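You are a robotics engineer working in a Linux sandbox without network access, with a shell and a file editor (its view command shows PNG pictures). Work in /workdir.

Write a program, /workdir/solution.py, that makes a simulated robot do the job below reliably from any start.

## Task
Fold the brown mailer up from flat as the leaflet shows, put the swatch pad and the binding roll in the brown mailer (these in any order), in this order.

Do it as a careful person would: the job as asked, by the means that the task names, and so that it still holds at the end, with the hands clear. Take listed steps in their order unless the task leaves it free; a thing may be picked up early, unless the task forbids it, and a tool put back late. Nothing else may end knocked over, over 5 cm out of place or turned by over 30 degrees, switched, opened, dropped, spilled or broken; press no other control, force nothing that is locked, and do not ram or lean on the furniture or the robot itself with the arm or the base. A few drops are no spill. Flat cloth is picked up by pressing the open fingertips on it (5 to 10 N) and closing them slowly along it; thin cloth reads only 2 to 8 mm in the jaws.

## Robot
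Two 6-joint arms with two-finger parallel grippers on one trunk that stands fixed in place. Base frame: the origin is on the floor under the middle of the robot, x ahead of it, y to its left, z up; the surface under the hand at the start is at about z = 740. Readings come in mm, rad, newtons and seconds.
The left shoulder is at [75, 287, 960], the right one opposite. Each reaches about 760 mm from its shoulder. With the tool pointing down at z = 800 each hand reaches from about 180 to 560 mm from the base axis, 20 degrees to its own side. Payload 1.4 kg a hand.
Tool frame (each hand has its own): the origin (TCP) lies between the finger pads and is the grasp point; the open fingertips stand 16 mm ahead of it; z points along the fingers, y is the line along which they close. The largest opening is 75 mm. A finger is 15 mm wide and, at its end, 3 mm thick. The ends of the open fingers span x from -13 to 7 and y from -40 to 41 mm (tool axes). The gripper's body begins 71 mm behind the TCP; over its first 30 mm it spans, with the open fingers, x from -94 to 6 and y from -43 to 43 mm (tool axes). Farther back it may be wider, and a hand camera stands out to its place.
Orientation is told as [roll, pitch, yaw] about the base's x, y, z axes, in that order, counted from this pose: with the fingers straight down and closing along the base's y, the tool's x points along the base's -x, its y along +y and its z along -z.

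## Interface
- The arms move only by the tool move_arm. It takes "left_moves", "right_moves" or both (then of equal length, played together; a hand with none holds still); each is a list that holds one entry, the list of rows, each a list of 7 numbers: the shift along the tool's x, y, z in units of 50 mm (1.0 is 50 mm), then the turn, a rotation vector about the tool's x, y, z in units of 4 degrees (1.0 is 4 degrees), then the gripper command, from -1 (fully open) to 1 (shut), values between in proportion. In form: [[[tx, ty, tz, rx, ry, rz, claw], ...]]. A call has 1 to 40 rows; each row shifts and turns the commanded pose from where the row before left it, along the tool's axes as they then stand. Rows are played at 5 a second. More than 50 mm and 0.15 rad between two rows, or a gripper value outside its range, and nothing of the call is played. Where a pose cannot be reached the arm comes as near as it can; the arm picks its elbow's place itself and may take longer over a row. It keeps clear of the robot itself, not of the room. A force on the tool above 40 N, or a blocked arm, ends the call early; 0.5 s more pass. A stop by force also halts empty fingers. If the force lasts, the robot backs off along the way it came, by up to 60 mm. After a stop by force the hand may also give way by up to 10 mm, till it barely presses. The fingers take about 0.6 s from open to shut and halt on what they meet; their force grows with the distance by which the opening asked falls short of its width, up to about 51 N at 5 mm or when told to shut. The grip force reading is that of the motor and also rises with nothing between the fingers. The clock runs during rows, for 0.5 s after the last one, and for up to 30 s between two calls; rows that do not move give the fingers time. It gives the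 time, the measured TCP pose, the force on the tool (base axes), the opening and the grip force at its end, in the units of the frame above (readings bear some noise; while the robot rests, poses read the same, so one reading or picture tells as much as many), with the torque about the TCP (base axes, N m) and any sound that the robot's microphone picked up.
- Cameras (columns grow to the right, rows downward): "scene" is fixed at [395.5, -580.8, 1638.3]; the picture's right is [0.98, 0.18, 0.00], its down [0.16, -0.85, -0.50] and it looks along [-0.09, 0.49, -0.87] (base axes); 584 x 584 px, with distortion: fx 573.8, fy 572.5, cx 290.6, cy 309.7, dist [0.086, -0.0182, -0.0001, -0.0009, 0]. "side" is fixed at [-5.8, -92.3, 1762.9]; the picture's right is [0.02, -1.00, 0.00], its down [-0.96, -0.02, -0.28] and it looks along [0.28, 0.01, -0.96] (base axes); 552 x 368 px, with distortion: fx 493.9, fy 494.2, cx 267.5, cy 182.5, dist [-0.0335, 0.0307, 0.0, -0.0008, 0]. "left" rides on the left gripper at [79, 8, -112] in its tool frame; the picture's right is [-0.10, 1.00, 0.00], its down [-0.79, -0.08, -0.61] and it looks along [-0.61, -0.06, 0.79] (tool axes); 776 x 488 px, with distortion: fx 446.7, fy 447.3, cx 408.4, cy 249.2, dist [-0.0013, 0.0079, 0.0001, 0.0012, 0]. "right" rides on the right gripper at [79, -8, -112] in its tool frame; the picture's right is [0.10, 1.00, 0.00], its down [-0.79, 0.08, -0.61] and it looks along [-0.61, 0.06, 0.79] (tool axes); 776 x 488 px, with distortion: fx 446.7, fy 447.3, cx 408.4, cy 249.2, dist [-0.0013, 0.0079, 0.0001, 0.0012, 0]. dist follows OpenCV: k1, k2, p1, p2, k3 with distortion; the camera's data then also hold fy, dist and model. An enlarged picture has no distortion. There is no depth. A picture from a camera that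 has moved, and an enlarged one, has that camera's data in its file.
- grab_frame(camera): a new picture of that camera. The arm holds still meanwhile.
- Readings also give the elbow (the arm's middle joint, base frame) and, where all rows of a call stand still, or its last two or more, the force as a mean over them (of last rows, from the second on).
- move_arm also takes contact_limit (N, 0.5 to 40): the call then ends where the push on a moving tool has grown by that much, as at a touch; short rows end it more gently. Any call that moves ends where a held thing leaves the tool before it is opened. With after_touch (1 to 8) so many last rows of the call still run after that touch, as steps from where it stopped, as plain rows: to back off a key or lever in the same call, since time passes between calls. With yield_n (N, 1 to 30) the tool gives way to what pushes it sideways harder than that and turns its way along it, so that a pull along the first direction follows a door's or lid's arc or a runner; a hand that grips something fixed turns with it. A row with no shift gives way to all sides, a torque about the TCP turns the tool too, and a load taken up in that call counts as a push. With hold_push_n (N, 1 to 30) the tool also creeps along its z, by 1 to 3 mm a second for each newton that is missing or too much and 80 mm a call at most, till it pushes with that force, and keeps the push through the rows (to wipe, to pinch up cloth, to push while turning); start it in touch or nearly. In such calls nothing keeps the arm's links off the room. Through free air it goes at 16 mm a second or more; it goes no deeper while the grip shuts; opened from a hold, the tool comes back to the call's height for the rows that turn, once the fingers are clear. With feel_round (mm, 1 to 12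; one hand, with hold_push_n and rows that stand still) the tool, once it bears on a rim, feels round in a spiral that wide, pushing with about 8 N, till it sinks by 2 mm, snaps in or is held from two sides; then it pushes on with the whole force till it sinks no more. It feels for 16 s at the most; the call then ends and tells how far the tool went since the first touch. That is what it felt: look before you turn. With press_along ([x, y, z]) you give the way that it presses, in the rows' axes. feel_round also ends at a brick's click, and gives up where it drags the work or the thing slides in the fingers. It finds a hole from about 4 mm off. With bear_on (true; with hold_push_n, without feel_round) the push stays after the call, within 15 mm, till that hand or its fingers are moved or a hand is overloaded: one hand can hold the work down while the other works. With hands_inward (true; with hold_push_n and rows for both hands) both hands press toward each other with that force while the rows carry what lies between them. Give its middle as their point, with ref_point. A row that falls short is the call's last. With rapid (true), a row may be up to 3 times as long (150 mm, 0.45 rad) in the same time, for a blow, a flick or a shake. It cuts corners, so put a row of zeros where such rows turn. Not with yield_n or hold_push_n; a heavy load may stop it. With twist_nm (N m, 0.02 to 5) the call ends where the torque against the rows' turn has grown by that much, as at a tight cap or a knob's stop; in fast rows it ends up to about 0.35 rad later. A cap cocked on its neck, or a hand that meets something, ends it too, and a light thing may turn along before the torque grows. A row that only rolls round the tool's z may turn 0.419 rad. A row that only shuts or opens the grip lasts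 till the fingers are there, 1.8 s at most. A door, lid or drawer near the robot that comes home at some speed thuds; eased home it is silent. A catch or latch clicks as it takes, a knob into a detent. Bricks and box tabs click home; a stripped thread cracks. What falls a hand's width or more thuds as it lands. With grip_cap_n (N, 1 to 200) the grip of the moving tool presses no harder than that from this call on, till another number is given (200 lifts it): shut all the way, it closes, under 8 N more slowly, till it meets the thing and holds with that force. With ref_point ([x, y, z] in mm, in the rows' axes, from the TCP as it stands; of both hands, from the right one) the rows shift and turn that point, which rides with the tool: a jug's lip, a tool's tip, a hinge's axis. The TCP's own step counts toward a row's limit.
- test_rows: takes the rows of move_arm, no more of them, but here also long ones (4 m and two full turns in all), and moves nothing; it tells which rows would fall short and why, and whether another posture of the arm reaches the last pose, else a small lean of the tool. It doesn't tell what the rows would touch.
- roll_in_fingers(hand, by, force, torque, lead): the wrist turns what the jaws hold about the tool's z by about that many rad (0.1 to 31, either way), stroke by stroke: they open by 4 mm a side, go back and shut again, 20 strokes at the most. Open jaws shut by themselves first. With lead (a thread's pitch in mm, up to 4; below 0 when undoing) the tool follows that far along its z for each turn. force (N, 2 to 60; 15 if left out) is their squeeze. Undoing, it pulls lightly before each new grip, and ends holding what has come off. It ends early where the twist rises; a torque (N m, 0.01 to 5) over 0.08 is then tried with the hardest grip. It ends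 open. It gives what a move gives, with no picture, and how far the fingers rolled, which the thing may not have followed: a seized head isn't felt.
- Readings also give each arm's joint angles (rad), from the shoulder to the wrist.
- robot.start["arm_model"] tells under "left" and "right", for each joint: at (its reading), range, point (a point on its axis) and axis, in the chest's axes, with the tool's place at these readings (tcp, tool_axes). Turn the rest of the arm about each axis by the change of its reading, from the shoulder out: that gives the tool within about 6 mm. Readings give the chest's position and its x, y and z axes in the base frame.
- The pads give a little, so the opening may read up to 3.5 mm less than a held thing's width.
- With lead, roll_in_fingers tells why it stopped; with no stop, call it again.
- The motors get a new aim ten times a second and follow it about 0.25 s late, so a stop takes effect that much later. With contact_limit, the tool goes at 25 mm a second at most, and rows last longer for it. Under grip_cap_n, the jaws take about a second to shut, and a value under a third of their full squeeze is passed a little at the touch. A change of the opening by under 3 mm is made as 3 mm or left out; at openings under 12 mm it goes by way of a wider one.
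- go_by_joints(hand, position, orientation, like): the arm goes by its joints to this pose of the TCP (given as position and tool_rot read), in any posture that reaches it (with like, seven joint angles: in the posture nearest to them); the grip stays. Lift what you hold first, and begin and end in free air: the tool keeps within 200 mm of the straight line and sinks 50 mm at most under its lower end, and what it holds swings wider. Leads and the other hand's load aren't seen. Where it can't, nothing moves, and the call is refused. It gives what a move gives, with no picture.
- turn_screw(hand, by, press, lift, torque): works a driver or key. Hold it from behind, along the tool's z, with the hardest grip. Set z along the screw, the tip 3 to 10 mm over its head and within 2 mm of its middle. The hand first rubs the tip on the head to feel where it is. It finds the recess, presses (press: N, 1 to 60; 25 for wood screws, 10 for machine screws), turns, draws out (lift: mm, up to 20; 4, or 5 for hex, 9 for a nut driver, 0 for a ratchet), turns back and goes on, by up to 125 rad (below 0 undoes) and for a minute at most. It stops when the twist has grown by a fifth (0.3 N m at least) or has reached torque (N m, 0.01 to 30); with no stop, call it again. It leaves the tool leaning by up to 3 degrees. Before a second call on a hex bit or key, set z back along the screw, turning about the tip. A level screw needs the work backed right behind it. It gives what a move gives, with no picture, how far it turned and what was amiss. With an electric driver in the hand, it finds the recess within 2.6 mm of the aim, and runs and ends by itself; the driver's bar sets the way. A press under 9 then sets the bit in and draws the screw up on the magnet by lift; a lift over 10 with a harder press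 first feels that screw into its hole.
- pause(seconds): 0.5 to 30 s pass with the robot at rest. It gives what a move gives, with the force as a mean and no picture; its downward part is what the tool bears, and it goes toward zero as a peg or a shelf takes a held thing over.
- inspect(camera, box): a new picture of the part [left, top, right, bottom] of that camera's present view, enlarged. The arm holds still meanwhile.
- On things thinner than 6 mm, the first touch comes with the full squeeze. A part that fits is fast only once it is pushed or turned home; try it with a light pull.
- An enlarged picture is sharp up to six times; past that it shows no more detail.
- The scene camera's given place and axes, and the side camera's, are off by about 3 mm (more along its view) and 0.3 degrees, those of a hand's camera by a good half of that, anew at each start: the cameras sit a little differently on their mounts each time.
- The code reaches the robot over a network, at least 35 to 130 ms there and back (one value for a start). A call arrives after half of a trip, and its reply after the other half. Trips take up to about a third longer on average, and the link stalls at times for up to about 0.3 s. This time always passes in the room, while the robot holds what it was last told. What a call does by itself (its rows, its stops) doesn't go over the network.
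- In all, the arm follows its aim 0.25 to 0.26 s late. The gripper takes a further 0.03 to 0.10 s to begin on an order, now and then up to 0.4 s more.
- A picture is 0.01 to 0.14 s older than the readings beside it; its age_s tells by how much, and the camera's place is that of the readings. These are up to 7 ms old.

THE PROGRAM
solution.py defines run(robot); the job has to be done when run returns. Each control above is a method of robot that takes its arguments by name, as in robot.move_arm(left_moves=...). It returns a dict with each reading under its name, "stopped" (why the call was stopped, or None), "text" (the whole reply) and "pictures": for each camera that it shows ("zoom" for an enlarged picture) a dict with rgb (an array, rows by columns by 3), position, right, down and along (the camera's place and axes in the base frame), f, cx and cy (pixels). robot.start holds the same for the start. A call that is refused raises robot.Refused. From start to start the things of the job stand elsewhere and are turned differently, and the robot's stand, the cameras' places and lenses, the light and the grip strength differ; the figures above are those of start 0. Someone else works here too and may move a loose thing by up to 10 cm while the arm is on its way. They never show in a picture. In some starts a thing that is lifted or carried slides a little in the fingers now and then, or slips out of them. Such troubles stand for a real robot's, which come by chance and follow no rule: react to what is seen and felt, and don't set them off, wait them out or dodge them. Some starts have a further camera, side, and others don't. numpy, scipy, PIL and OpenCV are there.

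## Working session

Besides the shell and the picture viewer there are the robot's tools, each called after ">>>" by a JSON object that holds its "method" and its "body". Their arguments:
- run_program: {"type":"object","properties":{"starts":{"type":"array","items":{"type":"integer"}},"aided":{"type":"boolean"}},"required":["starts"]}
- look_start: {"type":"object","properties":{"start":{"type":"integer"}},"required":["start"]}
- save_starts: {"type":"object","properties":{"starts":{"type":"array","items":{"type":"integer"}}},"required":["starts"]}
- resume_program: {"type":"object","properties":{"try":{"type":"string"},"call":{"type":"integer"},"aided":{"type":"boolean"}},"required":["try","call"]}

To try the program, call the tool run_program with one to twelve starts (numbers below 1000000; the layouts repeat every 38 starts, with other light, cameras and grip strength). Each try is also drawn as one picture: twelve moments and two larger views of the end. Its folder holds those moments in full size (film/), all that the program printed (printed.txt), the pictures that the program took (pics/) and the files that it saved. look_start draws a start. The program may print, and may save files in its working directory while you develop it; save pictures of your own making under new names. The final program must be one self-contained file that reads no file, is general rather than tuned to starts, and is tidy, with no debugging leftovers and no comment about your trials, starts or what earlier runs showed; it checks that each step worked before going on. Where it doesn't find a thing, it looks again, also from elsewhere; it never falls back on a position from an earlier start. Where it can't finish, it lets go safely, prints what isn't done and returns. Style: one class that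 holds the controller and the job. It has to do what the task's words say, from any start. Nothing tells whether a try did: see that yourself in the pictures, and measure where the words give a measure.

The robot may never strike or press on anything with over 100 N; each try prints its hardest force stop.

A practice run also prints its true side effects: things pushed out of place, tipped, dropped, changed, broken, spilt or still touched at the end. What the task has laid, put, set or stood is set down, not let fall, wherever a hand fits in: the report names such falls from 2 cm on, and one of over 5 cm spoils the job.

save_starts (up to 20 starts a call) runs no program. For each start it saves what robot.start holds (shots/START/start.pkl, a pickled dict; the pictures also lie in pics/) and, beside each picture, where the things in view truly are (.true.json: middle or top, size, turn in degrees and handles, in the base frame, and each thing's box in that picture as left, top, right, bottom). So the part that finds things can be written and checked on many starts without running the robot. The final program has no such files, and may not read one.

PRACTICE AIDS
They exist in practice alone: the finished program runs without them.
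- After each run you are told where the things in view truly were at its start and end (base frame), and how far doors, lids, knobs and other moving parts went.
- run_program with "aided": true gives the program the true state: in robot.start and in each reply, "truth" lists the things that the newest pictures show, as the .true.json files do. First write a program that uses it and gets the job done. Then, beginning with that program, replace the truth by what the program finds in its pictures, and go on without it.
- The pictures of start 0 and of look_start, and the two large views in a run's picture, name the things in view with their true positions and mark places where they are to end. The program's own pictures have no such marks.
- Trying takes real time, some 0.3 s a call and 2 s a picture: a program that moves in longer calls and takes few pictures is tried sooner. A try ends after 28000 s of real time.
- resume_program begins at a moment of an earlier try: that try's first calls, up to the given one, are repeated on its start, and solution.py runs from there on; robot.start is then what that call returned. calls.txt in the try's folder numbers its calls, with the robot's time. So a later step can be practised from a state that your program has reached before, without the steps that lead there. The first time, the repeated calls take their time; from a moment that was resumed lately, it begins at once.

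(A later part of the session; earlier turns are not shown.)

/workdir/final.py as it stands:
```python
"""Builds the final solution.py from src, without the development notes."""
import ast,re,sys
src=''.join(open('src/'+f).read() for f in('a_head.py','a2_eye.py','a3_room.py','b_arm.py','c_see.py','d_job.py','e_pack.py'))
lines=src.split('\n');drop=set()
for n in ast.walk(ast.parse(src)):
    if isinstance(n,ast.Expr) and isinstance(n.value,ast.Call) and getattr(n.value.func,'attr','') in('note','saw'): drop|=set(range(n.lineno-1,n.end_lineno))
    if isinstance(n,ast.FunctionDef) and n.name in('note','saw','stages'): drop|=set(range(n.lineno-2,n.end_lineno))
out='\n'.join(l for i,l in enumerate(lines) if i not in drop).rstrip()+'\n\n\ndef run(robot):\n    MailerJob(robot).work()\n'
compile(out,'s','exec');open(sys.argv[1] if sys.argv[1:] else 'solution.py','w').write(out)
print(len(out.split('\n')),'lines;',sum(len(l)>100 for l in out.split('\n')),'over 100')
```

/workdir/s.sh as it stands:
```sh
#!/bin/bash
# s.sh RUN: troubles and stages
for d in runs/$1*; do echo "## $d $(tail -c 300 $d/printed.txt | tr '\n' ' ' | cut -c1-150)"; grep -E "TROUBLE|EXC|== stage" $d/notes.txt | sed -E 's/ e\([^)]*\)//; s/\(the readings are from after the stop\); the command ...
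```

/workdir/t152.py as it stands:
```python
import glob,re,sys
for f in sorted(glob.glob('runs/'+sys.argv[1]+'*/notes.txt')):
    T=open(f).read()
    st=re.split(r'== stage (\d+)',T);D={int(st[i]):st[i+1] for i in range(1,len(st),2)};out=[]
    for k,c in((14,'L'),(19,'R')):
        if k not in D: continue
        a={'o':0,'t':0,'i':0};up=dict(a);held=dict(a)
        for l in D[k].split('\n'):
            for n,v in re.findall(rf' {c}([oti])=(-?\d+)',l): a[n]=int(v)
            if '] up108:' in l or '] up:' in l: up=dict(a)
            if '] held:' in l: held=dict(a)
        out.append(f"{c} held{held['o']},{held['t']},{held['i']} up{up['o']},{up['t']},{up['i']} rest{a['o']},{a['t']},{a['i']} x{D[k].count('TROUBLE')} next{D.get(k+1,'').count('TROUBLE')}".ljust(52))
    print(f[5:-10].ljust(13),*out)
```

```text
truly, at the end (base frame, mm): brown mailer middle [437.0, 149.0, 741.0], turned -76.0 degrees; swatch pad middle [443.0, 117.0, 755.0], turned 14.0 degrees; brown mailer inside top [441.0, 150.0, 743.0], turned -76.0 degrees; binding roll middle [427.0, 191.0, 759.0], turned 34.0 degrees; brown mailer right lid wing middle [529.0, 55.0, 864.0], turned to -6.8 degrees (shut 90.0, open 0.0); brown mailer right wall top middle [461.0, 52.0, 800.0], turned to 80.6 degrees (shut 90.0, open 0.0); brown mailer right outer wall middle [462.0, 49.0, 771.0], turned to 89.6 degrees (shut 90.0, open 0.0); brown mailer right front ear middle [427.0, 43.0, 770.0], turned to 89.6 degrees (shut 90.0, open 0.0); brown mailer right inner wall middle [460.0, 55.0, 772.0], turned to 98.6 degrees (shut 90.0, open 0.0); brown mailer right back ear middle [496.0, 60.0, 769.0], turned to 89.6 degrees (shut 90.0, open 0.0); brown mailer lid middle [499.0, 165.0, 862.0], turned to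 -0.0 degrees (shut 90.0, open 0.0); brown mailer tuck flap middle [500.0, 165.0, 950.0], turned to -0.0 degrees (shut 90.0, open 0.0); brown mailer front wall middle [375.0, 133.0, 770.0], turned to 89.4 degrees (shut 90.0, open 0.0); brown mailer back wall middle [499.0, 165.0, 771.0], turned to 89.8 degrees (shut 90.0, open 0.0); tray middle [489.0, -235.0, 767.0], turned -90.0 degrees; brown mailer left lid wing middle [471.0, 274.0, 864.0], turned to 3.0 degrees (shut 90.0, open 0.0)
truly, parts that move: brown mailer front wall turns from 90 (shut) to 0 (open) degrees: 0 at the start, 0 to 146.1 on the way, 89.4 at the end; brown mailer left front ear turns from 90 (shut) to 0 (open) degrees: -0 at the start, -27.5 to 160 on the way, 89.6 at the end; brown mailer right front ear turns from 90 (shut) to 0 (open) degrees: -0 at the start, -27.5 to 149.6 on the way, 89.6 at the end; brown mailer left outer wall turns from 90 (shut) to 0 (open) degrees: 0 at the start, 0 to 91.1 on the way, 89.5 at the end; brown mailer right outer wall turns from 90 (shut) to 0 (open) degrees: 0 at the start, -0.1 to 90.6 on the way, 89.6 at the end; brown mailer left wall top turns from 90 (shut) to 0 (open) degrees: 0 at the start, 0 to 99.2 on the way, 89.2 at the end; brown mailer right wall top turns from 90 (shut) to 0 (open) degrees: 0 at the start, 0 to 99.6 on the way, 80.6 at the end; brown mailer back wall turns from 90 (shut) to 0 (open) degrees: -0 at the start, -0.1 to 157.8 on the way, 89.8 at the end

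start 249: the program ran to its end; ended at 1391 s after 840 calls; force stops 0; side effects: none; picture: runs/152_start249/film.png
truly, at the start (base frame, mm): brown mailer middle [375.0, 282.0, 741.0], turned -65.0 degrees; swatch pad middle [553.0, -21.0, 752.0], turned -98.0 degrees; brown mailer inside top [379.0, 283.0, 743.0], turned -65.0 degrees; binding roll middle [444.0, -37.0, 756.0], turned -51.0 degrees; tray middle [439.0, -235.0, 767.0], turned -90.0 degrees; brown mailer left outer wall middle [319.0, 402.0, 741.0], turned to 0.0 degrees (shut 90.0, open 0.0); brown mailer left front ear middle [237.0, 359.0, 741.0], turned to -0.0 degrees (shut 90.0, open 0.0); brown mailer front wall middle [291.0, 242.0, 741.0], turned to 0.0 degrees (shut 90.0, open 0.0); brown mailer left wall top middle [305.0, 431.0, 741.0], turned to 0.0 degrees (shut 90.0, open 0.0); brown mailer left inner wall middle [291.0, 460.0, 741.0], turned to 0.0 degrees (shut 90.0, open 0.0); brown mailer left back ear middle [403.0, 437.0, 741.0], turned to 0.0 degrees (shut 90.0, open 0.0); cloth middle [430.0, -579.0, 741.0], its own corners [[295.0, -392.0, 741.0], [296.0, -752.0, 742.0], [556.0, -761.0, 741.0], [556.0, -401.0, 741.0]], 100% lying open; brown mailer back wall middle [459.0, 321.0, 741.0], turned to -0.0 degrees (shut 90.0, open 0.0); brown mailer right front ear middle [347.0, 126.0, 741.0], turned to -0.0 degrees (shut 90.0, open 0.0); brown mailer right outer wall middle [431.0, 162.0, 741.0], turned to 0.0 degrees (shut 90.0, open 0.0); green tag middle [605.0, -420.0, 780.0], turned -90.0 degrees
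truly, at the end (base frame, mm): brown mailer middle [436.0, 115.0, 741.0], turned -79.0 degrees; swatch pad middle [442.0, 80.0, 755.0], turned -171.0 degrees; brown mailer inside top [440.0, 115.0, 743.0], turned -79.0 degrees; binding roll middle [426.0, 155.0, 759.0], turned 21.0 degrees; brown mailer right lid wing middle [521.0, 16.0, 864.0], turned to -0.3 degrees (shut 90.0, open 0.0); brown mailer right wall top middle [455.0, 16.0, 800.0], turned to 84.2 degrees (shut 90.0, open 0.0); brown mailer right outer wall middle [456.0, 13.0, 771.0], turned to 89.5 degrees (shut 90.0, open 0.0); brown mailer right front ear middle [420.0, 9.0, 770.0], turned to 89.6 degrees (shut 90.0, open 0.0); brown mailer right inner wall middle [455.0, 20.0, 772.0], turned to 95.1 degrees (shut 90.0, open 0.0); brown mailer right back ear middle [490.0, 23.0, 769.0], turned to 89.6 degrees (shut 90.0, open 0.0); brown mailer tuck flap middle [499.0, 127.0, 950.0], turned to 0.0 degrees (shut 90.0, open 0.0); brown mailer lid middle [499.0, 127.0, 862.0], turned to 0.0 degrees (shut 90.0, open 0.0); tray middle [439.0, -235.0, 767.0], turned -90.0 degrees; brown mailer front wall middle [373.0, 102.0, 770.0], turned to 89.4 degrees (shut 90.0, open 0.0); brown mailer left lid wing middle [477.0, 238.0, 864.0], turned to 0.7 degrees (shut 90.0, open 0.0); brown mailer left wall top middle [417.0, 213.0, 799.0], turned to 92.2 degrees (shut 90.0, open 0.0)
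truly, parts that move: brown mailer left outer wall turns from 90 (shut) to 0 (open) degrees: 0 at the start, 0 to 91.2 on the way, 89.5 at the end; brown mailer left front ear turns from 90 (shut) to 0 (open) degrees: -0 at the start, -20.9 to 156.5 on the way, 89.6 at the end; brown mailer front wall turns from 90 (shut) to 0 (open) degrees: 0 at the start, 0 to 143.7 on the way, 89.4 at the end; brown mailer left wall top turns from 90 (shut) to 0 (open) degrees: 0 at the start, 0 to 99.1 on the way, 92.2 at the end; brown mailer left inner wall turns from 90 (shut) to 0 (open) degrees: 0 at the start, -0.1 to 111 on the way, 87.1 at the end; brown mailer left back ear turns from 90 (shut) to 0 (open) degrees: 0 at the start, -51.3 to 155.5 on the way, 89.6 at the end; brown mailer back wall turns from 90 (shut) to 0 (open) degrees: -0 at the start, -0.1 to 152.6 on the way, 89.9 at the end; brown mailer right front ear turns from 90 (shut) to 0 (open) degrees: -0 at the start, -20.9 to 147.9 on the way, 89.6 at the end

start 250: the program ran to its end; ended at 1379 s after 807 calls; force stops 0; side effects: none; picture: runs/152_start250/film.png
truly, at the start (base frame, mm): brown mailer middle [412.0, 185.0, 741.0], turned -84.0 degrees; swatch pad middle [564.0, -143.0, 752.0], turned 28.0 degrees; brown mailer inside top [416.0, 185.0, 743.0], turned -84.0 degrees; binding roll middle [433.0, -139.0, 756.0], turned -16.0 degrees; brown mailer front wall middle [320.0, 174.0, 741.0], turned to 0.0 degrees (shut 90.0, open 0.0); brown mailer left front ear middle [307.0, 302.0, 741.0], turned to -0.0 degrees (shut 90.0, open 0.0); brown mailer left outer wall middle [397.0, 316.0, 741.0], turned to 0.0 degrees (shut 90.0, open 0.0); brown mailer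 left wall top middle [394.0, 348.0, 741.0], turned to 0.0 degrees (shut 90.0, open 0.0); brown mailer left inner wall middle [390.0, 380.0, 741.0], turned to 0.0 degrees (shut 90.0, open 0.0); brown mailer right front ear middle [336.0, 47.0, 741.0], turned to -0.0 degrees (shut 90.0, open 0.0); brown mailer back wall middle [505.0, 195.0, 741.0], turned to -0.0 degrees (shut 90.0, open 0.0); tray middle [489.0, -335.0, 767.0], turned -90.0 degrees; brown mailer left back ear middle [489.0, 323.0, 741.0], turned to 0.0 degrees (shut 90.0, open 0.0); brown mailer right outer wall middle [427.0, 53.0, 741.0], turned to 0.0 degrees (shut 90.0, open 0.0); brown mailer right wall top middle [431.0, 21.0, 741.0], turned to 0.0 degrees (shut 90.0, open 0.0); brown mailer right back ear middle [518.0, 67.0, 741.0], turned to 0.0 degrees (shut 90.0, open 0.0)
truly, at the end (base frame, mm): brown mailer middle [464.0, 93.0, 741.0], turned -89.0 degrees; swatch pad middle [463.0, 60.0, 755.0], turned 1.0 degrees; brown mailer inside top [468.0, 93.0, 743.0], turned -89.0 degrees; binding roll middle [462.0, 135.0, 759.0], turned 167.0 degrees; brown mailer right lid wing middle [532.0, -19.0, 864.0], turned to -4.5 degrees (shut 90.0, open 0.0); brown mailer right wall top middle [466.0, -7.0, 799.0], turned to 91.5 degrees (shut 90.0, open 0.0); brown mailer right outer wall middle [466.0, -11.0, 771.0], turned to 89.5 degrees (shut 90.0, open 0.0); brown mailer right front ear middle [430.0, -8.0, 770.0], turned to 89.6 degrees (shut 90.0, open 0.0); brown mailer right inner wall middle [465.0, -3.0, 771.0], turned to 87.8 degrees (shut 90.0, open 0.0); brown mailer right back ear middle [501.0, -6.0, 770.0], turned to 89.6 degrees (shut 90.0, open 0.0); brown mailer lid middle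 [529.0, 94.0, 862.0], turned to 0.2 degrees (shut 90.0, open 0.0); brown mailer tuck flap middle [529.0, 94.0, 950.0], turned to -0.0 degrees (shut 90.0, open 0.0); brown mailer front wall middle [399.0, 92.0, 770.0], turned to 89.4 degrees (shut 90.0, open 0.0); brown mailer back wall middle [528.0, 94.0, 771.0], turned to 89.4 degrees (shut 90.0, open 0.0); brown mailer left lid wing middle [526.0, 208.0, 864.0], turned to 1.9 degrees (shut 90.0, open 0.0); brown mailer left wall top middle [461.0, 193.0, 799.0], turned to 92.4 degrees (shut 90.0, open 0.0)
truly, parts that move: brown mailer front wall turns from 90 (shut) to 0 (open) degrees: 0 at the start, 0 to 145.8 on the way, 89.4 at the end; brown mailer left front ear turns from 90 (shut) to 0 (open) degrees: -0 at the start, -26.6 to 160.4 on the way, 89.6 at the end; brown mailer left outer wall turns from 90 (shut) to 0 (open) degrees: 0 at the start, 0 to 92.3 on the way, 89.5 at the end; brown mailer left wall top turns from 90 (shut) to 0 (open) degrees: 0 at the start, -0.5 to 98.1 on the way, 92.4 at the end; brown mailer left inner wall turns from 90 (shut) to 0 (open) degrees: 0 at the start, -0.6 to 112 on the way, 86.9 at the end; brown mailer right front ear turns from 90 (shut) to 0 (open) degrees: -0 at the start, -26.6 to 152.7 on the way, 89.6 at the end; brown mailer back wall turns from 90 (shut) to 0 (open) degrees: -0 at the start, -0.2 to 159.2 on the way, 89.4 at the end; brown mailer left back ear turns from 90 (shut) to 0 (open) degrees: 0 at the start, -73.1 to 156 on the way, 89.6 at the end

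start 251: the program ran to its end; ended at 1290 s after 791 calls; force stops 0; side effects: none; picture: runs/152_start251/film.png
truly, at the start (base frame, mm): brown mailer middle [436.0, 137.0, 741.0], turned -110.0 degrees; swatch pad middle [355.0, -170.0, 752.0], turned -24.0 degrees; brown mailer inside top [440.0, 135.0, 743.0], turned -110.0 degrees; binding roll middle [480.0, -109.0, 756.0], turned 150.0 degrees; brown mailer front wall middle [349.0, 168.0, 741.0], turned to 0.0 degrees (shut 90.0, open 0.0); brown mailer left front ear middle [393.0, 289.0, 741.0], turned to -0.0 degrees (shut 90.0, open 0.0); brown mailer left outer wall middle [481.0, 261.0, 741.0], turned to 0.0 degrees (shut 90.0, open 0.0); brown mailer right front ear middle [306.0, 47.0, 741.0], turned to -0.0 degrees (shut 90.0, open 0.0); brown mailer left wall top middle [492.0, 292.0, 741.0], turned to 0.0 degrees (shut 90.0, open 0.0); brown mailer right outer wall middle [391.0, 12.0, 741.0], turned to 0.0 degrees (shut 90.0, open 0.0); brown mailer left inner wall middle [502.0, 322.0, 741.0], turned to 0.0 degrees (shut 90.0, open 0.0); brown mailer back wall middle [524.0, 105.0, 741.0], turned to -0.0 degrees (shut 90.0, open 0.0); brown mailer right inner wall middle [370.0, -49.0, 741.0], turned to 0.0 degrees (shut 90.0, open 0.0); brown mailer right wall top middle [380.0, -19.0, 741.0], turned to 0.0 degrees (shut 90.0, open 0.0); brown mailer left back ear middle [566.0, 227.0, 741.0], turned to 0.0 degrees (shut 90.0, open 0.0); brown mailer right back ear middle [479.0, -15.0, 741.0], turned to 0.0 degrees (shut 90.0, open 0.0)
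truly, at the end (base frame, mm): brown mailer middle [448.0, 128.0, 741.0], turned -80.0 degrees; swatch pad middle [456.0, 97.0, 755.0], turned 8.0 degrees; brown mailer inside top [452.0, 129.0, 743.0], turned -80.0 degrees; binding roll middle [440.0, 169.0, 759.0], turned -18.0 degrees; brown mailer right lid wing middle [532.0, 28.0, 864.0], turned to 0.0 degrees (shut 90.0, open 0.0); brown mailer right wall top middle [465.0, 29.0, 799.0], turned to 92.3 degrees (shut 90.0, open 0.0); brown mailer right outer wall middle [466.0, 26.0, 771.0], turned to 89.5 degrees (shut 90.0, open 0.0); brown mailer right front ear middle [431.0, 23.0, 769.0], turned to 89.6 degrees (shut 90.0, open 0.0); brown mailer right inner wall middle [465.0, 33.0, 771.0], turned to 87.0 degrees (shut 90.0, open 0.0); brown mailer right back ear middle [501.0, 36.0, 770.0], turned to 89.6 degrees (shut 90.0, open 0.0); brown mailer lid middle [512.0, 139.0, 862.0], turned to 0.4 degrees (shut 90.0, open 0.0); brown mailer tuck flap middle [512.0, 140.0, 950.0], turned to 0.1 degrees (shut 90.0, open 0.0); brown mailer front wall middle [385.0, 117.0, 770.0], turned to 90.2 degrees (shut 90.0, open 0.0); brown mailer back wall middle [511.0, 139.0, 771.0], turned to 89.4 degrees (shut 90.0, open 0.0); brown mailer left lid wing middle [490.0, 251.0, 864.0], turned to 4.8 degrees (shut 90.0, open 0.0); brown mailer left wall top middle [430.0, 227.0, 799.0], turned to 92.4 degrees (shut 90.0, open 0.0)
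truly, parts that move: brown mailer front wall turns from 90 (shut) to 0 (open) degrees: 0 at the start, 0 to 153.5 on the way, 90.2 at the end; brown mailer left front ear turns from 90 (shut) to 0 (open) degrees: -0 at the start, -54.5 to 156.9 on the way, 89.6 at the end; brown mailer left outer wall turns from 90 (shut) to 0 (open) degrees: 0 at the start, 0 to 91.2 on the way, 89.5 at the end; brown mailer right front ear turns from 90 (shut) to 0 (open) degrees: -0 at the start, -54.5 to 151.7 on the way, 89.6 at the end; brown mailer left wall top turns from 90 (shut) to 0 (open) degrees: 0 at the start, -10.4 to 98.7 on the way, 92.4 at the end; brown mailer right outer wall turns from 90 (shut) to 0 (open) degrees: 0 at the start, -0.1 to 90.7 on the way, 89.5 at the end; brown mailer left inner wall turns from 90 (shut) to 0 (open) degrees: 0 at the start, -9.9 to 111.6 on the way, 86.9 at the end; brown mailer back wall turns from 90 (shut) to 0 (open) degrees: -0 at the start, -0.2 to 152.3 on the way, 89.4 at the end

start 252: the program ran to its end; ended at 1531 s after 912 calls; force stops 1, the hardest at 40 N; side effects: none; picture: runs/152_start252/film.png
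truly, at the start (base frame, mm): brown mailer middle [385.0, 244.0, 741.0], turned -108.0 degrees; swatch pad middle [462.0, -73.0, 752.0], turned -173.0 degrees; brown mailer inside top [389.0, 243.0, 743.0], turned -108.0 degrees; binding roll middle [313.0, -58.0, 756.0], turned -50.0 degrees; brown mailer front wall middle [297.0, 272.0, 741.0], turned to 0.0 degrees (shut 90.0, open 0.0); brown mailer right front ear middle [259.0, 150.0, 741.0], turned to -0.0 degrees (shut 90.0, open 0.0); brown mailer left front ear middle [337.0, 395.0, 741.0], turned to -0.0 degrees (shut 90.0, open 0.0); brown mailer right outer wall middle [345.0, 118.0, 741.0], turned to 0.0 degrees (shut 90.0, open 0.0); tray middle [439.0, -285.0, 767.0], turned -90.0 degrees; brown mailer left outer wall middle [425.0, 371.0, 741.0], turned to 0.0 degrees (shut 90.0, open 0.0); brown mailer right wall top middle [336.0, 87.0, 741.0], turned to 0.0 degrees (shut 90.0, open 0.0); brown mailer back wall middle [474.0, 216.0, 741.0], turned to -0.0 degrees (shut 90.0, open 0.0); brown mailer left wall top middle [435.0, 402.0, 741.0], turned to 0.0 degrees (shut 90.0, open 0.0); brown mailer right inner wall middle [326.0, 57.0, 741.0], turned to 0.0 degrees (shut 90.0, open 0.0); brown mailer right back ear middle [434.0, 94.0, 741.0], turned to 0.0 degrees (shut 90.0, open 0.0); brown mailer left inner wall middle [445.0, 432.0, 741.0], turned to 0.0 degrees (shut 90.0, open 0.0)
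truly, at the end (base frame, mm): brown mailer middle [425.0, 137.0, 741.0], turned -81.0 degrees; swatch pad middle [430.0, 105.0, 755.0], turned -171.0 degrees; brown mailer inside top [429.0, 138.0, 743.0], turned -81.0 degrees; binding roll middle [420.0, 184.0, 759.0], turned -70.0 degrees; brown mailer right lid wing middle [508.0, 36.0, 864.0], turned to 0.1 degrees (shut 90.0, open 0.0); brown mailer right wall top middle [442.0, 38.0, 800.0], turned to 89.0 degrees (shut 90.0, open 0.0); brown mailer right outer wall middle [442.0, 35.0, 771.0], turned to 89.5 degrees (shut 90.0, open 0.0); brown mailer right front ear middle [407.0, 33.0, 769.0], turned to 89.6 degrees (shut 90.0, open 0.0); brown mailer right inner wall middle [441.0, 42.0, 771.0], turned to 90.3 degrees (shut 90.0, open 0.0); brown mailer right back ear middle [477.0, 44.0, 769.0], turned to 89.6 degrees (shut 90.0, open 0.0); brown mailer tuck flap middle [490.0, 148.0, 950.0], turned to -0.0 degrees (shut 90.0, open 0.0); brown mailer lid middle [489.0, 148.0, 862.0], turned to -0.0 degrees (shut 90.0, open 0.0); brown mailer front wall middle [362.0, 127.0, 770.0], turned to 89.5 degrees (shut 90.0, open 0.0); brown mailer left lid wing middle [469.0, 259.0, 864.0], turned to 4.7 degrees (shut 90.0, open 0.0); brown mailer back wall middle [489.0, 148.0, 771.0], turned to 89.6 degrees (shut 90.0, open 0.0); brown mailer left wall top middle [409.0, 236.0, 799.0], turned to 91.4 degrees (shut 90.0, open 0.0)
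truly, parts that move: brown mailer front wall turns from 90 (shut) to 0 (open) degrees: 0 at the start, -0.3 to 145.3 on the way, 89.5 at the end; brown mailer right front ear turns from 90 (shut) to 0 (open) degrees: -0 at the start, -25.2 to 154.9 on the way, 89.6 at the end; brown mailer left front ear turns from 90 (shut) to 0 (open) degrees: -0 at the start, -25.2 to 152.6 on the way, 89.6 at the end; brown mailer right outer wall turns from 90 (shut) to 0 (open) degrees: 0 at the start, -0.1 to 90.6 on the way, 89.5 at the end; brown mailer left outer wall turns from 90 (shut) to 0 (open) degrees: 0 at the start, 0 to 91 on the way, 89.5 at the end; brown mailer right wall top turns from 90 (shut) to 0 (open) degrees: 0 at the start, -0.1 to 99.5 on the way, 89 at the end; brown mailer back wall turns from 90 (shut) to 0 (open) degrees: -0 at the start, -0.1 to 149.2 on the way, 89.6 at the end; brown mailer left wall top turns from 90 (shut) to 0 (open) degrees: 0 at the start, 0 to 99.1 on the way, 91.4 at the end
```

```bash
cd /workdir && ./s.sh 152 | cut -c1-200; python3 t152.py 152; grep -l Stopped runs/152_*/printed.txt; tail -qn1 runs/152_*/printed.txt | cut -c1-150
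```

```text
## runs/152_start243 
  s2 [200]  (stopped in row 8 (left hand):  at 40 N ): l(-91,66,6) g58/0  M[-3 -1  0] 
  s2 [229]  (stopped in row 6 (left hand):  at 40 N ): l(-92,66,4) g64/0  M[-3  0  0] 
  s2 [256]  (stopped in row 6 (left hand):  at 40 N ): l(-91,66,5) g60/0   
  s2 [370] the rim of the front wall slips off the finger: l(-68,66,89) g75/0   
  s14 [1037] the finger does not get under the side: l(-15,210,28) g75/0   
  s15 [1177]  (stopped in row 2 (right hand):  at 40 N ): l(-12,101,28) g9/31 Lfe=90 Lt=70 Li=111 Lbe=90  
  s15 [1258] the tabs of the left side do not click home: l(-71,220,149) g0/38   
  last stage 25 at 1629.3
## runs/152_start244 
  s2 [175]  (stopped in row 3 (left hand):  at 43 N ): l(-89,65,11) g71/0  M[-5  0  0] 
  s2 [218] the mailer has moved: l(-94,63,89) g71/0  M[19  9 -1] 
  s22 [1255] the mailer has moved: r(-124,221,83) g64/0  M[0 2 0] 
  last stage 25 at 1377.4
## runs/152_start245 
  s3 [256] the rim of the back wall slips off the finger: l(68,115,90) g75/0   
  s3 [350] the finger does not catch the rim of the back wall: l(91,116,20) g71/0   
  s19 [1181] right outer not folded
  s23 [1433] the swatch pad is not between the fingers: r(-180,172,6) g0/46  M[5 4 0] 
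  last stage 25 at 1514.5
## runs/152_start246 
  s15 [903]  (stopped in row 1 (right hand):  at 40 N ): l(-16,95,24) g8/55 back=88 Lt=73 Li=107 M[ 0 -6  0] 
  last stage 25 at 1317.7
## runs/152_start247 
  s0 [62]  (left hand out of reach, approached as far as the arm can): l(-40,208,151) g75/0   
  s22 [1186] the binding roll is not between the fingers: r(-208,296,12) g0/17   
  last stage 25 at 1290.5
## runs/152_start248 
  s2 [182]  (stopped in row 8 (left hand):  at 40 N ): l(-95,63,5) g57/0  M[-1 -4  0] 
  s8 [557]  (stopped in row 2 (left hand):  at 40 N ): r(61,126,37) g0/39 Rbe=17 lid=-10 M[ 2 11 -2] 
  s20 [1199]  (stopped in row 1 (left hand):  at 40 N ): r(-15,93,19) g8/54 Rt=72 back=88 Ri=108 M[-1  6  0] 
  last stage 25 at 1382.3
## runs/152_start249 
  s3 [268] the rim of the back wall slips off the finger: l(74,108,91) g75/0  M[ 0 -3  0] 
  last stage 25 at 1391.2
## runs/152_start250 
  s14 [880] the finger does not get under the side: l(-14,208,33) g75/0   
  last stage 25 at 1379.4
## runs/152_start251 
  s2 [215] the rim of the front wall slips off the finger: l(-71,64,91) g75/0  M[ 0 -2  1] 
  last stage 25 at 1289.7
## runs/152_start252 
  s2 [171]  (stopped in row 8 (left hand):  at 40 N ): l(-94,64,5) g64/0  M[-5 -2  1] 
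  s2 [238] the rim of the front wall slips off the finger: l(-75,63,90) g75/0  M[-2 -3  0] 
  s19 [1209] right outer not folded
  last stage 25 at 1530.9
152_start243  L held1,45,15 up88,27,6 rest88,23,6 x1 next2         R held0,24,28 up86,14,15 rest86,11,15 x0 next0      
152_start244  L held0,34,15 up89,20,6 rest49,17,5 x0 next0         R held0,5,3 up90,12,7 rest90,8,7 x0 next0           
152_start245  L held1,37,16 up89,22,7 rest89,18,5 x0 next0         R held8,43,15 up83,29,8 rest83,22,5 x1 next0        
152_start246  L held0,36,16 up88,23,6 rest88,18,6 x0 next1         R held0,35,15 up86,22,7 rest86,18,7 x0 next0        
152_start247  L held0,35,14 up85,22,3 rest85,17,1 x0 next0         R held1,49,15 up83,32,6 rest83,25,4 x0 next0        
152_start248  L held1,38,14 up89,23,4 rest49,19,1 x0 next0         R held2,40,24 up87,27,12 rest87,21,10 x0 next1      
152_start249  L held1,36,15 up90,22,8 rest90,18,5 x0 next0         R held0,22,31 up87,14,17 rest87,11,15 x0 next0      
152_start250  L held0,35,17 up88,22,8 rest49,17,8 x1 next0         R held0,24,23 up86,14,12 rest86,11,12 x0 next0      
152_start251  L held0,32,17 up81,-10,-10 rest81,0,0 x0 next0       R held0,32,17 up88,19,8 rest88,16,8 x0 next0        
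152_start252  L held0,36,15 up89,22,6 rest89,18,6 x0 next0         R held4,48,16 up84,33,8 rest84,26,6 x1 next0        
```

```bash
cd /workdir && cp -r src src_152 && python3 final.py && python3 lint.py solution.py; awk 'length>100' solution.py | wc -l; wc -l solution.py; cp solution.py final_153.py
```

```text
1950 lines; 0 over 100
unused def run
unused def __init__
undefined set()
undefined attrs set()
0
1949 solution.py
```

>>> {"method": "run_program", "body": {"starts": [253,254,255,256,257,258,259,260,261,262], "aided": false}}

```text
start 253: the program ran to its end; ended at 1271 s after 756 calls; force stops 0; side effects: none; picture: runs/153_start253/film.png
truly, at the start (base frame, mm): brown mailer middle [410.0, 125.0, 741.0], turned -78.0 degrees; swatch pad middle [557.0, -105.0, 752.0], turned 164.0 degrees; brown mailer inside top [414.0, 126.0, 743.0], turned -78.0 degrees; binding roll middle [386.0, -208.0, 756.0], turned 56.0 degrees; brown mailer front wall middle [320.0, 105.0, 741.0], turned to 0.0 degrees (shut 90.0, open 0.0); brown mailer left front ear middle [293.0, 231.0, 741.0], turned to 0.0 degrees (shut 90.0, open 0.0); brown mailer right front ear middle [348.0, -20.0, 741.0], turned to -0.0 degrees (shut 90.0, open 0.0); brown mailer left outer wall middle [382.0, 254.0, 741.0], turned to 0.0 degrees (shut 90.0, open 0.0); brown mailer right inner wall middle [452.0, -67.0, 741.0], turned to 0.0 degrees (shut 90.0, open 0.0); brown mailer right wall top middle [445.0, -36.0, 741.0], turned to 0.0 degrees (shut 90.0, open 0.0); brown mailer left wall top middle [375.0, 286.0, 741.0], turned to 0.0 degrees (shut 90.0, open 0.0); brown mailer right outer wall middle [439.0, -5.0, 741.0], turned to 0.0 degrees (shut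 90.0, open 0.0); brown mailer left inner wall middle [368.0, 317.0, 741.0], turned to 0.0 degrees (shut 90.0, open 0.0); brown mailer back wall middle [501.0, 145.0, 741.0], turned to 0.0 degrees (shut 90.0, open 0.0); brown mailer left back ear middle [472.0, 270.0, 741.0], turned to 0.0 degrees (shut 90.0, open 0.0); tray middle [439.0, -385.0, 767.0], turned -90.0 degrees
truly, at the end (base frame, mm): brown mailer middle [459.0, 140.0, 741.0], turned -81.0 degrees; swatch pad middle [464.0, 109.0, 755.0], turned -170.0 degrees; brown mailer inside top [463.0, 141.0, 743.0], turned -81.0 degrees; binding roll middle [453.0, 189.0, 759.0], turned 138.0 degrees; brown mailer right lid wing middle [541.0, 39.0, 864.0], turned to 0.0 degrees (shut 90.0, open 0.0); brown mailer right wall top middle [475.0, 41.0, 799.0], turned to 92.7 degrees (shut 90.0, open 0.0); brown mailer right outer wall middle [476.0, 38.0, 771.0], turned to 89.5 degrees (shut 90.0, open 0.0); brown mailer right front ear middle [440.0, 36.0, 769.0], turned to 89.6 degrees (shut 90.0, open 0.0); brown mailer right inner wall middle [475.0, 45.0, 771.0], turned to 86.5 degrees (shut 90.0, open 0.0); brown mailer right back ear middle [510.0, 47.0, 770.0], turned to 89.6 degrees (shut 90.0, open 0.0); brown mailer lid middle [523.0, 151.0, 862.0], turned to 0.6 degrees (shut 90.0, open 0.0); brown mailer tuck flap middle [523.0, 151.0, 950.0], turned to -0.0 degrees (shut 90.0, open 0.0); brown mailer front wall middle [396.0, 130.0, 770.0], turned to 89.6 degrees (shut 90.0, open 0.0); brown mailer back wall middle [523.0, 151.0, 771.0], turned to 89.4 degrees (shut 90.0, open 0.0); brown mailer left lid wing middle [504.0, 263.0, 864.0], turned to 2.5 degrees (shut 90.0, open 0.0); brown mailer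 left wall top middle [443.0, 239.0, 799.0], turned to 93.3 degrees (shut 90.0, open 0.0)
truly, parts that move: brown mailer front wall turns from 90 (shut) to 0 (open) degrees: 0 at the start, 0 to 149.6 on the way, 89.6 at the end; brown mailer left front ear turns from 90 (shut) to 0 (open) degrees: 0 at the start, -40.1 to 157.1 on the way, 89.6 at the end; brown mailer right front ear turns from 90 (shut) to 0 (open) degrees: -0 at the start, -40.1 to 154.1 on the way, 89.6 at the end; brown mailer left outer wall turns from 90 (shut) to 0 (open) degrees: 0 at the start, 0 to 91.1 on the way, 89.5 at the end; brown mailer right inner wall turns from 90 (shut) to 0 (open) degrees: 0 at the start, -0.1 to 111.5 on the way, 86.5 at the end; brown mailer right wall top turns from 90 (shut) to 0 (open) degrees: 0 at the start, -0.1 to 99.5 on the way, 92.7 at the end; brown mailer left wall top turns from 90 (shut) to 0 (open) degrees: 0 at the start, 0 to 99.6 on the way, 93.3 at the end; brown mailer right outer wall turns from 90 (shut) to 0 (open) degrees: 0 at the start, 0 to 90.7 on the way, 89.5 at the end

start 254: the program ran to its end; ended at 1396 s after 837 calls; force stops 1, the hardest at 40 N; side effects: none; picture: runs/153_start254/film.png
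truly, at the start (base frame, mm): brown mailer middle [389.0, 250.0, 741.0], turned -102.0 degrees; swatch pad middle [423.0, -47.0, 752.0], turned -12.0 degrees; brown mailer inside top [392.0, 249.0, 743.0], turned -102.0 degrees; binding roll middle [305.0, -24.0, 756.0], turned -82.0 degrees; tray middle [339.0, -285.0, 767.0], turned -90.0 degrees; brown mailer front wall middle [298.0, 270.0, 741.0], turned to 0.0 degrees (shut 90.0, open 0.0); green tag middle [505.0, -470.0, 780.0], turned -90.0 degrees; brown mailer left front ear middle [326.0, 395.0, 741.0], turned to -0.0 degrees (shut 90.0, open 0.0); brown mailer right front ear middle [272.0, 144.0, 741.0], turned to -0.0 degrees (shut 90.0, open 0.0); brown mailer left outer wall middle [416.0, 380.0, 741.0], turned to 0.0 degrees (shut 90.0, open 0.0); cloth middle [330.0, -629.0, 741.0], its own corners [[195.0, -442.0, 741.0], [196.0, -802.0, 742.0], [456.0, -811.0, 741.0], [456.0, -451.0, 741.0]], 100% lying open; red tag middle [565.0, -470.0, 780.0], turned -90.0 degrees; brown mailer right outer wall middle [361.0, 121.0, 741.0], turned to 0.0 degrees (shut 90.0, open 0.0); brown mailer left wall top middle [423.0, 412.0, 741.0], turned to 0.0 degrees (shut 90.0, open 0.0); brown mailer right wall top middle [354.0, 89.0, 741.0], turned to 0.0 degrees (shut 90.0, open 0.0); brown mailer back wall middle [480.0, 231.0, 741.0], turned to -0.0 degrees (shut 90.0, open 0.0)
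truly, at the end (base frame, mm): brown mailer middle [440.0, 130.0, 741.0], turned -76.0 degrees; swatch pad middle [450.0, 99.0, 755.0], turned 11.0 degrees; brown mailer inside top [444.0, 131.0, 743.0], turned -76.0 degrees; binding roll middle [432.0, 175.0, 759.0], turned -113.0 degrees; brown mailer right lid wing middle [531.0, 36.0, 864.0], turned to 0.1 degrees (shut 90.0, open 0.0); brown mailer right wall top middle [465.0, 33.0, 799.0], turned to 93.4 degrees (shut 90.0, open 0.0); brown mailer right outer wall middle [466.0, 29.0, 771.0], turned to 89.5 degrees (shut 90.0, open 0.0); brown mailer right front ear middle [430.0, 24.0, 769.0], turned to 89.6 degrees (shut 90.0, open 0.0); brown mailer right inner wall middle [464.0, 36.0, 771.0], turned to 85.8 degrees (shut 90.0, open 0.0); brown mailer right back ear middle [499.0, 42.0, 769.0], turned to 89.6 degrees (shut 90.0, open 0.0); brown mailer lid middle [503.0, 146.0, 862.0], turned to -0.0 degrees (shut 90.0, open 0.0); brown mailer tuck flap middle [503.0, 146.0, 950.0], turned to -0.0 degrees (shut 90.0, open 0.0); brown mailer front wall middle [378.0, 114.0, 770.0], turned to 89.5 degrees (shut 90.0, open 0.0); leaflet middle [630.0, -201.0, 873.0], turned -95.0 degrees; brown mailer back wall middle [502.0, 146.0, 771.0], turned to 89.7 degrees (shut 90.0, open 0.0); brown mailer left lid wing middle [473.0, 255.0, 864.0], turned to 3.5 degrees (shut 90.0, open 0.0)
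truly, parts that move: brown mailer front wall turns from 90 (shut) to 0 (open) degrees: 0 at the start, 0 to 141.7 on the way, 89.5 at the end; brown mailer left front ear turns from 90 (shut) to 0 (open) degrees: -0 at the start, -14.6 to 153.1 on the way, 89.6 at the end; brown mailer right front ear turns from 90 (shut) to 0 (open) degrees: -0 at the start, -14.6 to 153 on the way, 89.6 at the end; brown mailer left outer wall turns from 90 (shut) to 0 (open) degrees: 0 at the start, 0 to 91.2 on the way, 89.5 at the end; brown mailer right outer wall turns from 90 (shut) to 0 (open) degrees: 0 at the start, 0 to 90.8 on the way, 89.5 at the end; brown mailer left wall top turns from 90 (shut) to 0 (open) degrees: 0 at the start, 0 to 98.9 on the way, 84.6 at the end; brown mailer right wall top turns from 90 (shut) to 0 (open) degrees: 0 at the start, -0.1 to 99.5 on the way, 93.4 at the end; brown mailer back wall turns from 90 (shut) to 0 (open) degrees: -0 at the start, -0.1 to 150.2 on the way, 89.7 at the end

start 255: the program ran to its end; ended at 1581 s after 990 calls; force stops 1, the hardest at 40 N; side effects: none; picture: runs/153_start255/film.png
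truly, at the start (base frame, mm): brown mailer middle [285.0, 271.0, 741.0], turned -69.0 degrees; swatch pad middle [368.0, -37.0, 752.0], turned -30.0 degrees; brown mailer inside top [289.0, 272.0, 743.0], turned -69.0 degrees; binding roll middle [224.0, 48.0, 756.0], turned 157.0 degrees; brown mailer left back ear middle [326.0, 423.0, 741.0], turned to 0.0 degrees (shut 90.0, open 0.0); brown mailer right front ear middle [244.0, 118.0, 741.0], turned to -0.0 degrees (shut 90.0, open 0.0); brown mailer left lid wing middle [420.0, 442.0, 741.0], turned to 0.0 degrees (shut 90.0, open 0.0); brown mailer right inner wall middle [354.0, 87.0, 741.0], turned to 0.0 degrees (shut 90.0, open 0.0); brown mailer right wall top middle [343.0, 117.0, 741.0], turned to 0.0 degrees (shut 90.0, open 0.0); brown mailer right outer wall middle [332.0, 147.0, 741.0], turned to 0.0 degrees (shut 90.0, open 0.0); brown mailer left outer wall middle [239.0, 395.0, 741.0], turned to 0.0 degrees (shut 90.0, open 0.0); brown mailer left wall top middle [228.0, 425.0, 741.0], turned to 0.0 degrees (shut 90.0, open 0.0); brown mailer back wall middle [373.0, 304.0, 741.0], turned to -0.0 degrees (shut 90.0, open 0.0); brown mailer left inner wall middle [216.0, 455.0, 741.0], turned to 0.0 degrees (shut 90.0, open 0.0); brown mailer lid middle [458.0, 336.0, 741.0], turned to -0.0 degrees (shut 90.0, open 0.0); brown mailer front wall middle [198.0, 238.0, 741.0], turned to 0.0 degrees (shut 90.0, open 0.0)
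truly, at the end (base frame, mm): brown mailer middle [420.0, 120.0, 741.0], turned -76.0 degrees; swatch pad middle [432.0, 82.0, 755.0], turned 15.0 degrees; brown mailer inside top [424.0, 121.0, 743.0], turned -76.0 degrees; binding roll middle [400.0, 159.0, 759.0], turned 173.0 degrees; brown mailer right lid wing middle [515.0, 27.0, 863.0], turned to -0.7 degrees (shut 90.0, open 0.0); brown mailer right wall top middle [444.0, 23.0, 800.0], turned to 80.9 degrees (shut 90.0, open 0.0); brown mailer right outer wall middle [445.0, 19.0, 771.0], turned to 89.6 degrees (shut 90.0, open 0.0); brown mailer right front ear middle [409.0, 14.0, 770.0], turned to 89.6 degrees (shut 90.0, open 0.0); brown mailer right inner wall middle [443.0, 26.0, 772.0], turned to 98.3 degrees (shut 90.0, open 0.0); brown mailer right back ear middle [479.0, 31.0, 769.0], turned to 89.6 degrees (shut 90.0, open 0.0); leaflet middle [626.0, -149.0, 873.0], turned -92.0 degrees; brown mailer lid middle [487.0, 137.0, 862.0], turned to -4.0 degrees (shut 90.0, open 0.0); brown mailer tuck flap middle [494.0, 138.0, 949.0], turned to -0.0 degrees (shut 90.0, open 0.0); brown mailer front wall middle [357.0, 104.0, 770.0], turned to 89.2 degrees (shut 90.0, open 0.0); brown mailer back wall middle [482.0, 135.0, 771.0], turned to 89.5 degrees (shut 90.0, open 0.0); tray middle [339.0, -235.0, 767.0], turned -90.0 degrees
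truly, parts that move: brown mailer left back ear turns from 90 (shut) to 0 (open) degrees: 0 at the start, -57.9 to 157.4 on the way, 89.6 at the end; brown mailer right front ear turns from 90 (shut) to 0 (open) degrees: -0 at the start, -27.9 to 148.9 on the way, 89.6 at the end; brown mailer left lid wing turns from 90 (shut) to 0 (open) degrees: 0 at the start, -0.2 to 6.1 on the way, 2.1 at the end; brown mailer right inner wall turns from 90 (shut) to 0 (open) degrees: 0 at the start, -0.1 to 107.7 on the way, 98.3 at the end; brown mailer right wall top turns from 90 (shut) to 0 (open) degrees: 0 at the start, 0 to 99.7 on the way, 80.9 at the end; brown mailer right outer wall turns from 90 (shut) to 0 (open) degrees: 0 at the start, 0 to 90.7 on the way, 89.6 at the end; brown mailer left outer wall turns from 90 (shut) to 0 (open) degrees: 0 at the start, -0.3 to 91.1 on the way, 89.6 at the end; brown mailer left wall top turns from 90 (shut) to 0 (open) degrees: 0 at the start, 0 to 99.1 on the way, 80 at the end

start 256: the program ran to its end; ended at 1247 s after 692 calls; force stops 0; side effects: none; picture: runs/153_start256/film.png
truly, at the start (base frame, mm): brown mailer middle [342.0, 189.0, 741.0], turned -65.0 degrees; swatch pad middle [400.0, -65.0, 752.0], turned 21.0 degrees; brown mailer inside top [345.0, 190.0, 743.0], turned -65.0 degrees; binding roll middle [240.0, -64.0, 756.0], turned -55.0 degrees; brown mailer right front ear middle [314.0, 33.0, 741.0], turned to -0.0 degrees (shut 90.0, open 0.0); brown mailer right inner wall middle [426.0, 11.0, 741.0], turned to 0.0 degrees (shut 90.0, open 0.0); brown mailer right wall top middle [412.0, 39.0, 741.0], turned to 0.0 degrees (shut 90.0, open 0.0); brown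 mailer right outer wall middle [398.0, 69.0, 741.0], turned to 0.0 degrees (shut 90.0, open 0.0); brown mailer front wall middle [258.0, 149.0, 741.0], turned to 0.0 degrees (shut 90.0, open 0.0); brown mailer back wall middle [426.0, 228.0, 741.0], turned to -0.0 degrees (shut 90.0, open 0.0); brown mailer left outer wall middle [285.0, 308.0, 741.0], turned to 0.0 degrees (shut 90.0, open 0.0); brown mailer left wall top middle [272.0, 338.0, 741.0], turned to 0.0 degrees (shut 90.0, open 0.0); brown mailer left back ear middle [370.0, 344.0, 741.0], turned to 0.0 degrees (shut 90.0, open 0.0); brown mailer left front ear middle [204.0, 266.0, 741.0], turned to -0.0 degrees (shut 90.0, open 0.0); brown mailer left inner wall middle [258.0, 367.0, 741.0], turned to 0.0 degrees (shut 90.0, open 0.0); leaflet middle [579.0, -228.0, 873.0], turned -92.0 degrees
truly, at the end (base frame, mm): brown mailer middle [413.0, 140.0, 741.0], turned -79.0 degrees; swatch pad middle [419.0, 107.0, 755.0], turned 10.0 degrees; brown mailer inside top [417.0, 141.0, 743.0], turned -79.0 degrees; binding roll middle [398.0, 182.0, 759.0], turned -91.0 degrees; brown mailer right lid wing middle [503.0, 41.0, 863.0], turned to -0.8 degrees (shut 90.0, open 0.0); brown mailer right wall top middle [432.0, 41.0, 800.0], turned to 90.1 degrees (shut 90.0, open 0.0); brown mailer right outer wall middle [432.0, 38.0, 771.0], turned to 89.5 degrees (shut 90.0, open 0.0); brown mailer right front ear middle [397.0, 35.0, 770.0], turned to 89.6 degrees (shut 90.0, open 0.0); brown mailer right inner wall middle [431.0, 45.0, 771.0], turned to 89.2 degrees (shut 90.0, open 0.0); brown mailer right back ear middle [467.0, 48.0, 769.0], turned to 89.6 degrees (shut 90.0, open 0.0); brown mailer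 tuck flap middle [488.0, 154.0, 949.0], turned to -0.0 degrees (shut 90.0, open 0.0); brown mailer lid middle [482.0, 153.0, 862.0], turned to -4.1 degrees (shut 90.0, open 0.0); brown mailer front wall middle [350.0, 128.0, 770.0], turned to 89.3 degrees (shut 90.0, open 0.0); brown mailer left lid wing middle [459.0, 264.0, 864.0], turned to 4.1 degrees (shut 90.0, open 0.0); brown mailer back wall middle [476.0, 152.0, 771.0], turned to 89.6 degrees (shut 90.0, open 0.0); leaflet middle [579.0, -228.0, 873.0], turned -93.0 degrees
truly, parts that move: brown mailer right front ear turns from 90 (shut) to 0 (open) degrees: -0 at the start, -30 to 154.5 on the way, 89.6 at the end; brown mailer right inner wall turns from 90 (shut) to 0 (open) degrees: 0 at the start, -0.1 to 111.1 on the way, 89.2 at the end; brown mailer right wall top turns from 90 (shut) to 0 (open) degrees: 0 at the start, 0 to 99.7 on the way, 90.1 at the end; brown mailer right outer wall turns from 90 (shut) to 0 (open) degrees: 0 at the start, -0.1 to 90.7 on the way, 89.5 at the end; brown mailer front wall turns from 90 (shut) to 0 (open) degrees: 0 at the start, 0 to 147.4 on the way, 89.3 at the end; brown mailer back wall turns from 90 (shut) to 0 (open) degrees: -0 at the start, -0.2 to 155.5 on the way, 89.6 at the end; brown mailer left outer wall turns from 90 (shut) to 0 (open) degrees: 0 at the start, -0.1 to 91.2 on the way, 89.5 at the end; brown mailer left wall top turns from 90 (shut) to 0 (open) degrees: 0 at the start, 0 to 98.9 on the way, 92.9 at the end

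start 257: the program ran to its end; ended at 1326 s after 771 calls; force stops 1, the hardest at 40 N; side effects: none; picture: runs/153_start257/film.png
truly, at the start (base frame, mm): brown mailer middle [265.0, 85.0, 741.0], turned -103.0 degrees; swatch pad middle [379.0, -179.0, 752.0], turned 152.0 degrees; brown mailer inside top [269.0, 84.0, 743.0], turned -103.0 degrees; binding roll middle [239.0, -208.0, 756.0], turned 40.0 degrees; brown mailer right inner wall middle [220.0, -107.0, 741.0], turned to 0.0 degrees (shut 90.0, open 0.0); brown mailer right back ear middle [325.0, -61.0, 741.0], turned to 0.0 degrees (shut 90.0, open 0.0); brown mailer right wall top middle [227.0, -76.0, 741.0], turned to 0.0 degrees (shut 90.0, open 0.0); brown mailer right outer wall middle [235.0, -44.0, 741.0], turned to 0.0 degrees (shut 90.0, open 0.0); brown mailer front wall middle [175.0, 106.0, 741.0], turned to 0.0 degrees (shut 90.0, open 0.0); brown mailer right lid wing middle [420.0, -69.0, 741.0], turned to 0.0 degrees (shut 90.0, open 0.0); brown mailer back wall middle [356.0, 63.0, 741.0], turned to -0.0 degrees (shut 90.0, open 0.0); brown mailer left outer wall middle [296.0, 214.0, 741.0], turned to 0.0 degrees (shut 90.0, open 0.0); brown mailer left front ear middle [205.0, 231.0, 741.0], turned to -0.0 degrees (shut 90.0, open 0.0); brown mailer left wall top middle [303.0, 245.0, 741.0], turned to 0.0 degrees (shut 90.0, open 0.0); brown mailer left back ear middle [384.0, 189.0, 741.0], turned to 0.0 degrees (shut 90.0, open 0.0); brown mailer left inner wall middle [311.0, 276.0, 741.0], turned to 0.0 degrees (shut 90.0, open 0.0)
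truly, at the end (base frame, mm): brown mailer middle [418.0, 66.0, 741.0], turned -85.0 degrees; swatch pad middle [426.0, 40.0, 755.0], turned -176.0 degrees; brown mailer inside top [422.0, 66.0, 743.0], turned -85.0 degrees; binding roll middle [405.0, 116.0, 759.0], turned 35.0 degrees; brown mailer right lid wing middle [494.0, -42.0, 864.0], turned to 0.0 degrees (shut 90.0, open 0.0); brown mailer right wall top middle [427.0, -34.0, 800.0], turned to 87.7 degrees (shut 90.0, open 0.0); brown mailer right outer wall middle [427.0, -38.0, 771.0], turned to 89.5 degrees (shut 90.0, open 0.0); brown mailer right inner wall middle [427.0, -30.0, 771.0], turned to 91.5 degrees (shut 90.0, open 0.0); brown mailer right back ear middle [463.0, -31.0, 770.0], turned to 89.6 degrees (shut 90.0, open 0.0); brown mailer tuck flap middle [486.0, 71.0, 950.0], turned to 0.2 degrees (shut 90.0, open 0.0); brown mailer lid middle [484.0, 71.0, 862.0], turned to -0.5 degrees (shut 90.0, open 0.0); brown mailer front wall middle [354.0, 60.0, 770.0], turned to 89.3 degrees (shut 90.0, open 0.0); brown mailer left lid wing middle [473.0, 184.0, 864.0], turned to 2.7 degrees (shut 90.0, open 0.0); brown mailer back wall middle [483.0, 71.0, 771.0], turned to 89.4 degrees (shut 90.0, open 0.0); brown mailer left wall top middle [410.0, 165.0, 799.0], turned to 92.5 degrees (shut 90.0, open 0.0); brown mailer left front ear middle [374.0, 162.0, 770.0], turned to 89.6 degrees (shut 90.0, open 0.0)
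truly, parts that move: brown mailer right inner wall turns from 90 (shut) to 0 (open) degrees: 0 at the start, -0.2 to 110.5 on the way, 91.5 at the end; brown mailer right back ear turns from 90 (shut) to 0 (open) degrees: 0 at the start, -46.5 to 151.9 on the way, 89.6 at the end; brown mailer right wall top turns from 90 (shut) to 0 (open) degrees: 0 at the start, -0.1 to 99.6 on the way, 87.7 at the end; brown mailer right outer wall turns from 90 (shut) to 0 (open) degrees: 0 at the start, 0 to 90.7 on the way, 89.5 at the end; brown mailer front wall turns from 90 (shut) to 0 (open) degrees: 0 at the start, 0 to 149.1 on the way, 89.3 at the end; brown mailer right lid wing turns from 90 (shut) to 0 (open) degrees: 0 at the start, 0 to 0.1 on the way, 0 at the end; brown mailer back wall turns from 90 (shut) to 0 (open) degrees: -0 at the start, -0.1 to 151.2 on the way, 89.4 at the end; brown mailer left outer wall turns from 90 (shut) to 0 (open) degrees: 0 at the start, 0 to 90.9 on the way, 89.5 at the end

start 258: the program ran to its end; ended at 1442 s after 880 calls; force stops 0; side effects: none; picture: runs/153_start258/film.png
truly, at the start (base frame, mm): brown mailer middle [376.0, 54.0, 741.0], turned -74.0 degrees; swatch pad middle [343.0, -251.0, 752.0], turned 157.0 degrees; brown mailer inside top [379.0, 55.0, 743.0], turned -74.0 degrees; binding roll middle [516.0, -200.0, 756.0], turned 172.0 degrees; brown mailer front wall middle [287.0, 28.0, 741.0], turned to 0.0 degrees (shut 90.0, open 0.0); brown mailer left outer wall middle [339.0, 181.0, 741.0], turned to 0.0 degrees (shut 90.0, open 0.0); brown mailer left front ear middle [252.0, 152.0, 741.0], turned to -0.0 degrees (shut 90.0, open 0.0); brown mailer left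 wall top middle [330.0, 212.0, 741.0], turned to 0.0 degrees (shut 90.0, open 0.0); brown mailer back wall middle [465.0, 80.0, 741.0], turned to -0.0 degrees (shut 90.0, open 0.0); brown mailer left back ear middle [428.0, 203.0, 741.0], turned to 0.0 degrees (shut 90.0, open 0.0); brown mailer left inner wall middle [321.0, 243.0, 741.0], turned to 0.0 degrees (shut 90.0, open 0.0); brown mailer right front ear middle [323.0, -95.0, 741.0], turned to -0.0 degrees (shut 90.0, open 0.0); brown mailer right outer wall middle [413.0, -73.0, 741.0], turned to 0.0 degrees (shut 90.0, open 0.0); brown mailer right wall top middle [422.0, -104.0, 741.0], turned to 0.0 degrees (shut 90.0, open 0.0); brown mailer right back ear middle [500.0, -44.0, 741.0], turned to 0.0 degrees (shut 90.0, open 0.0); tray middle [389.0, -435.0, 767.0], turned -90.0 degrees
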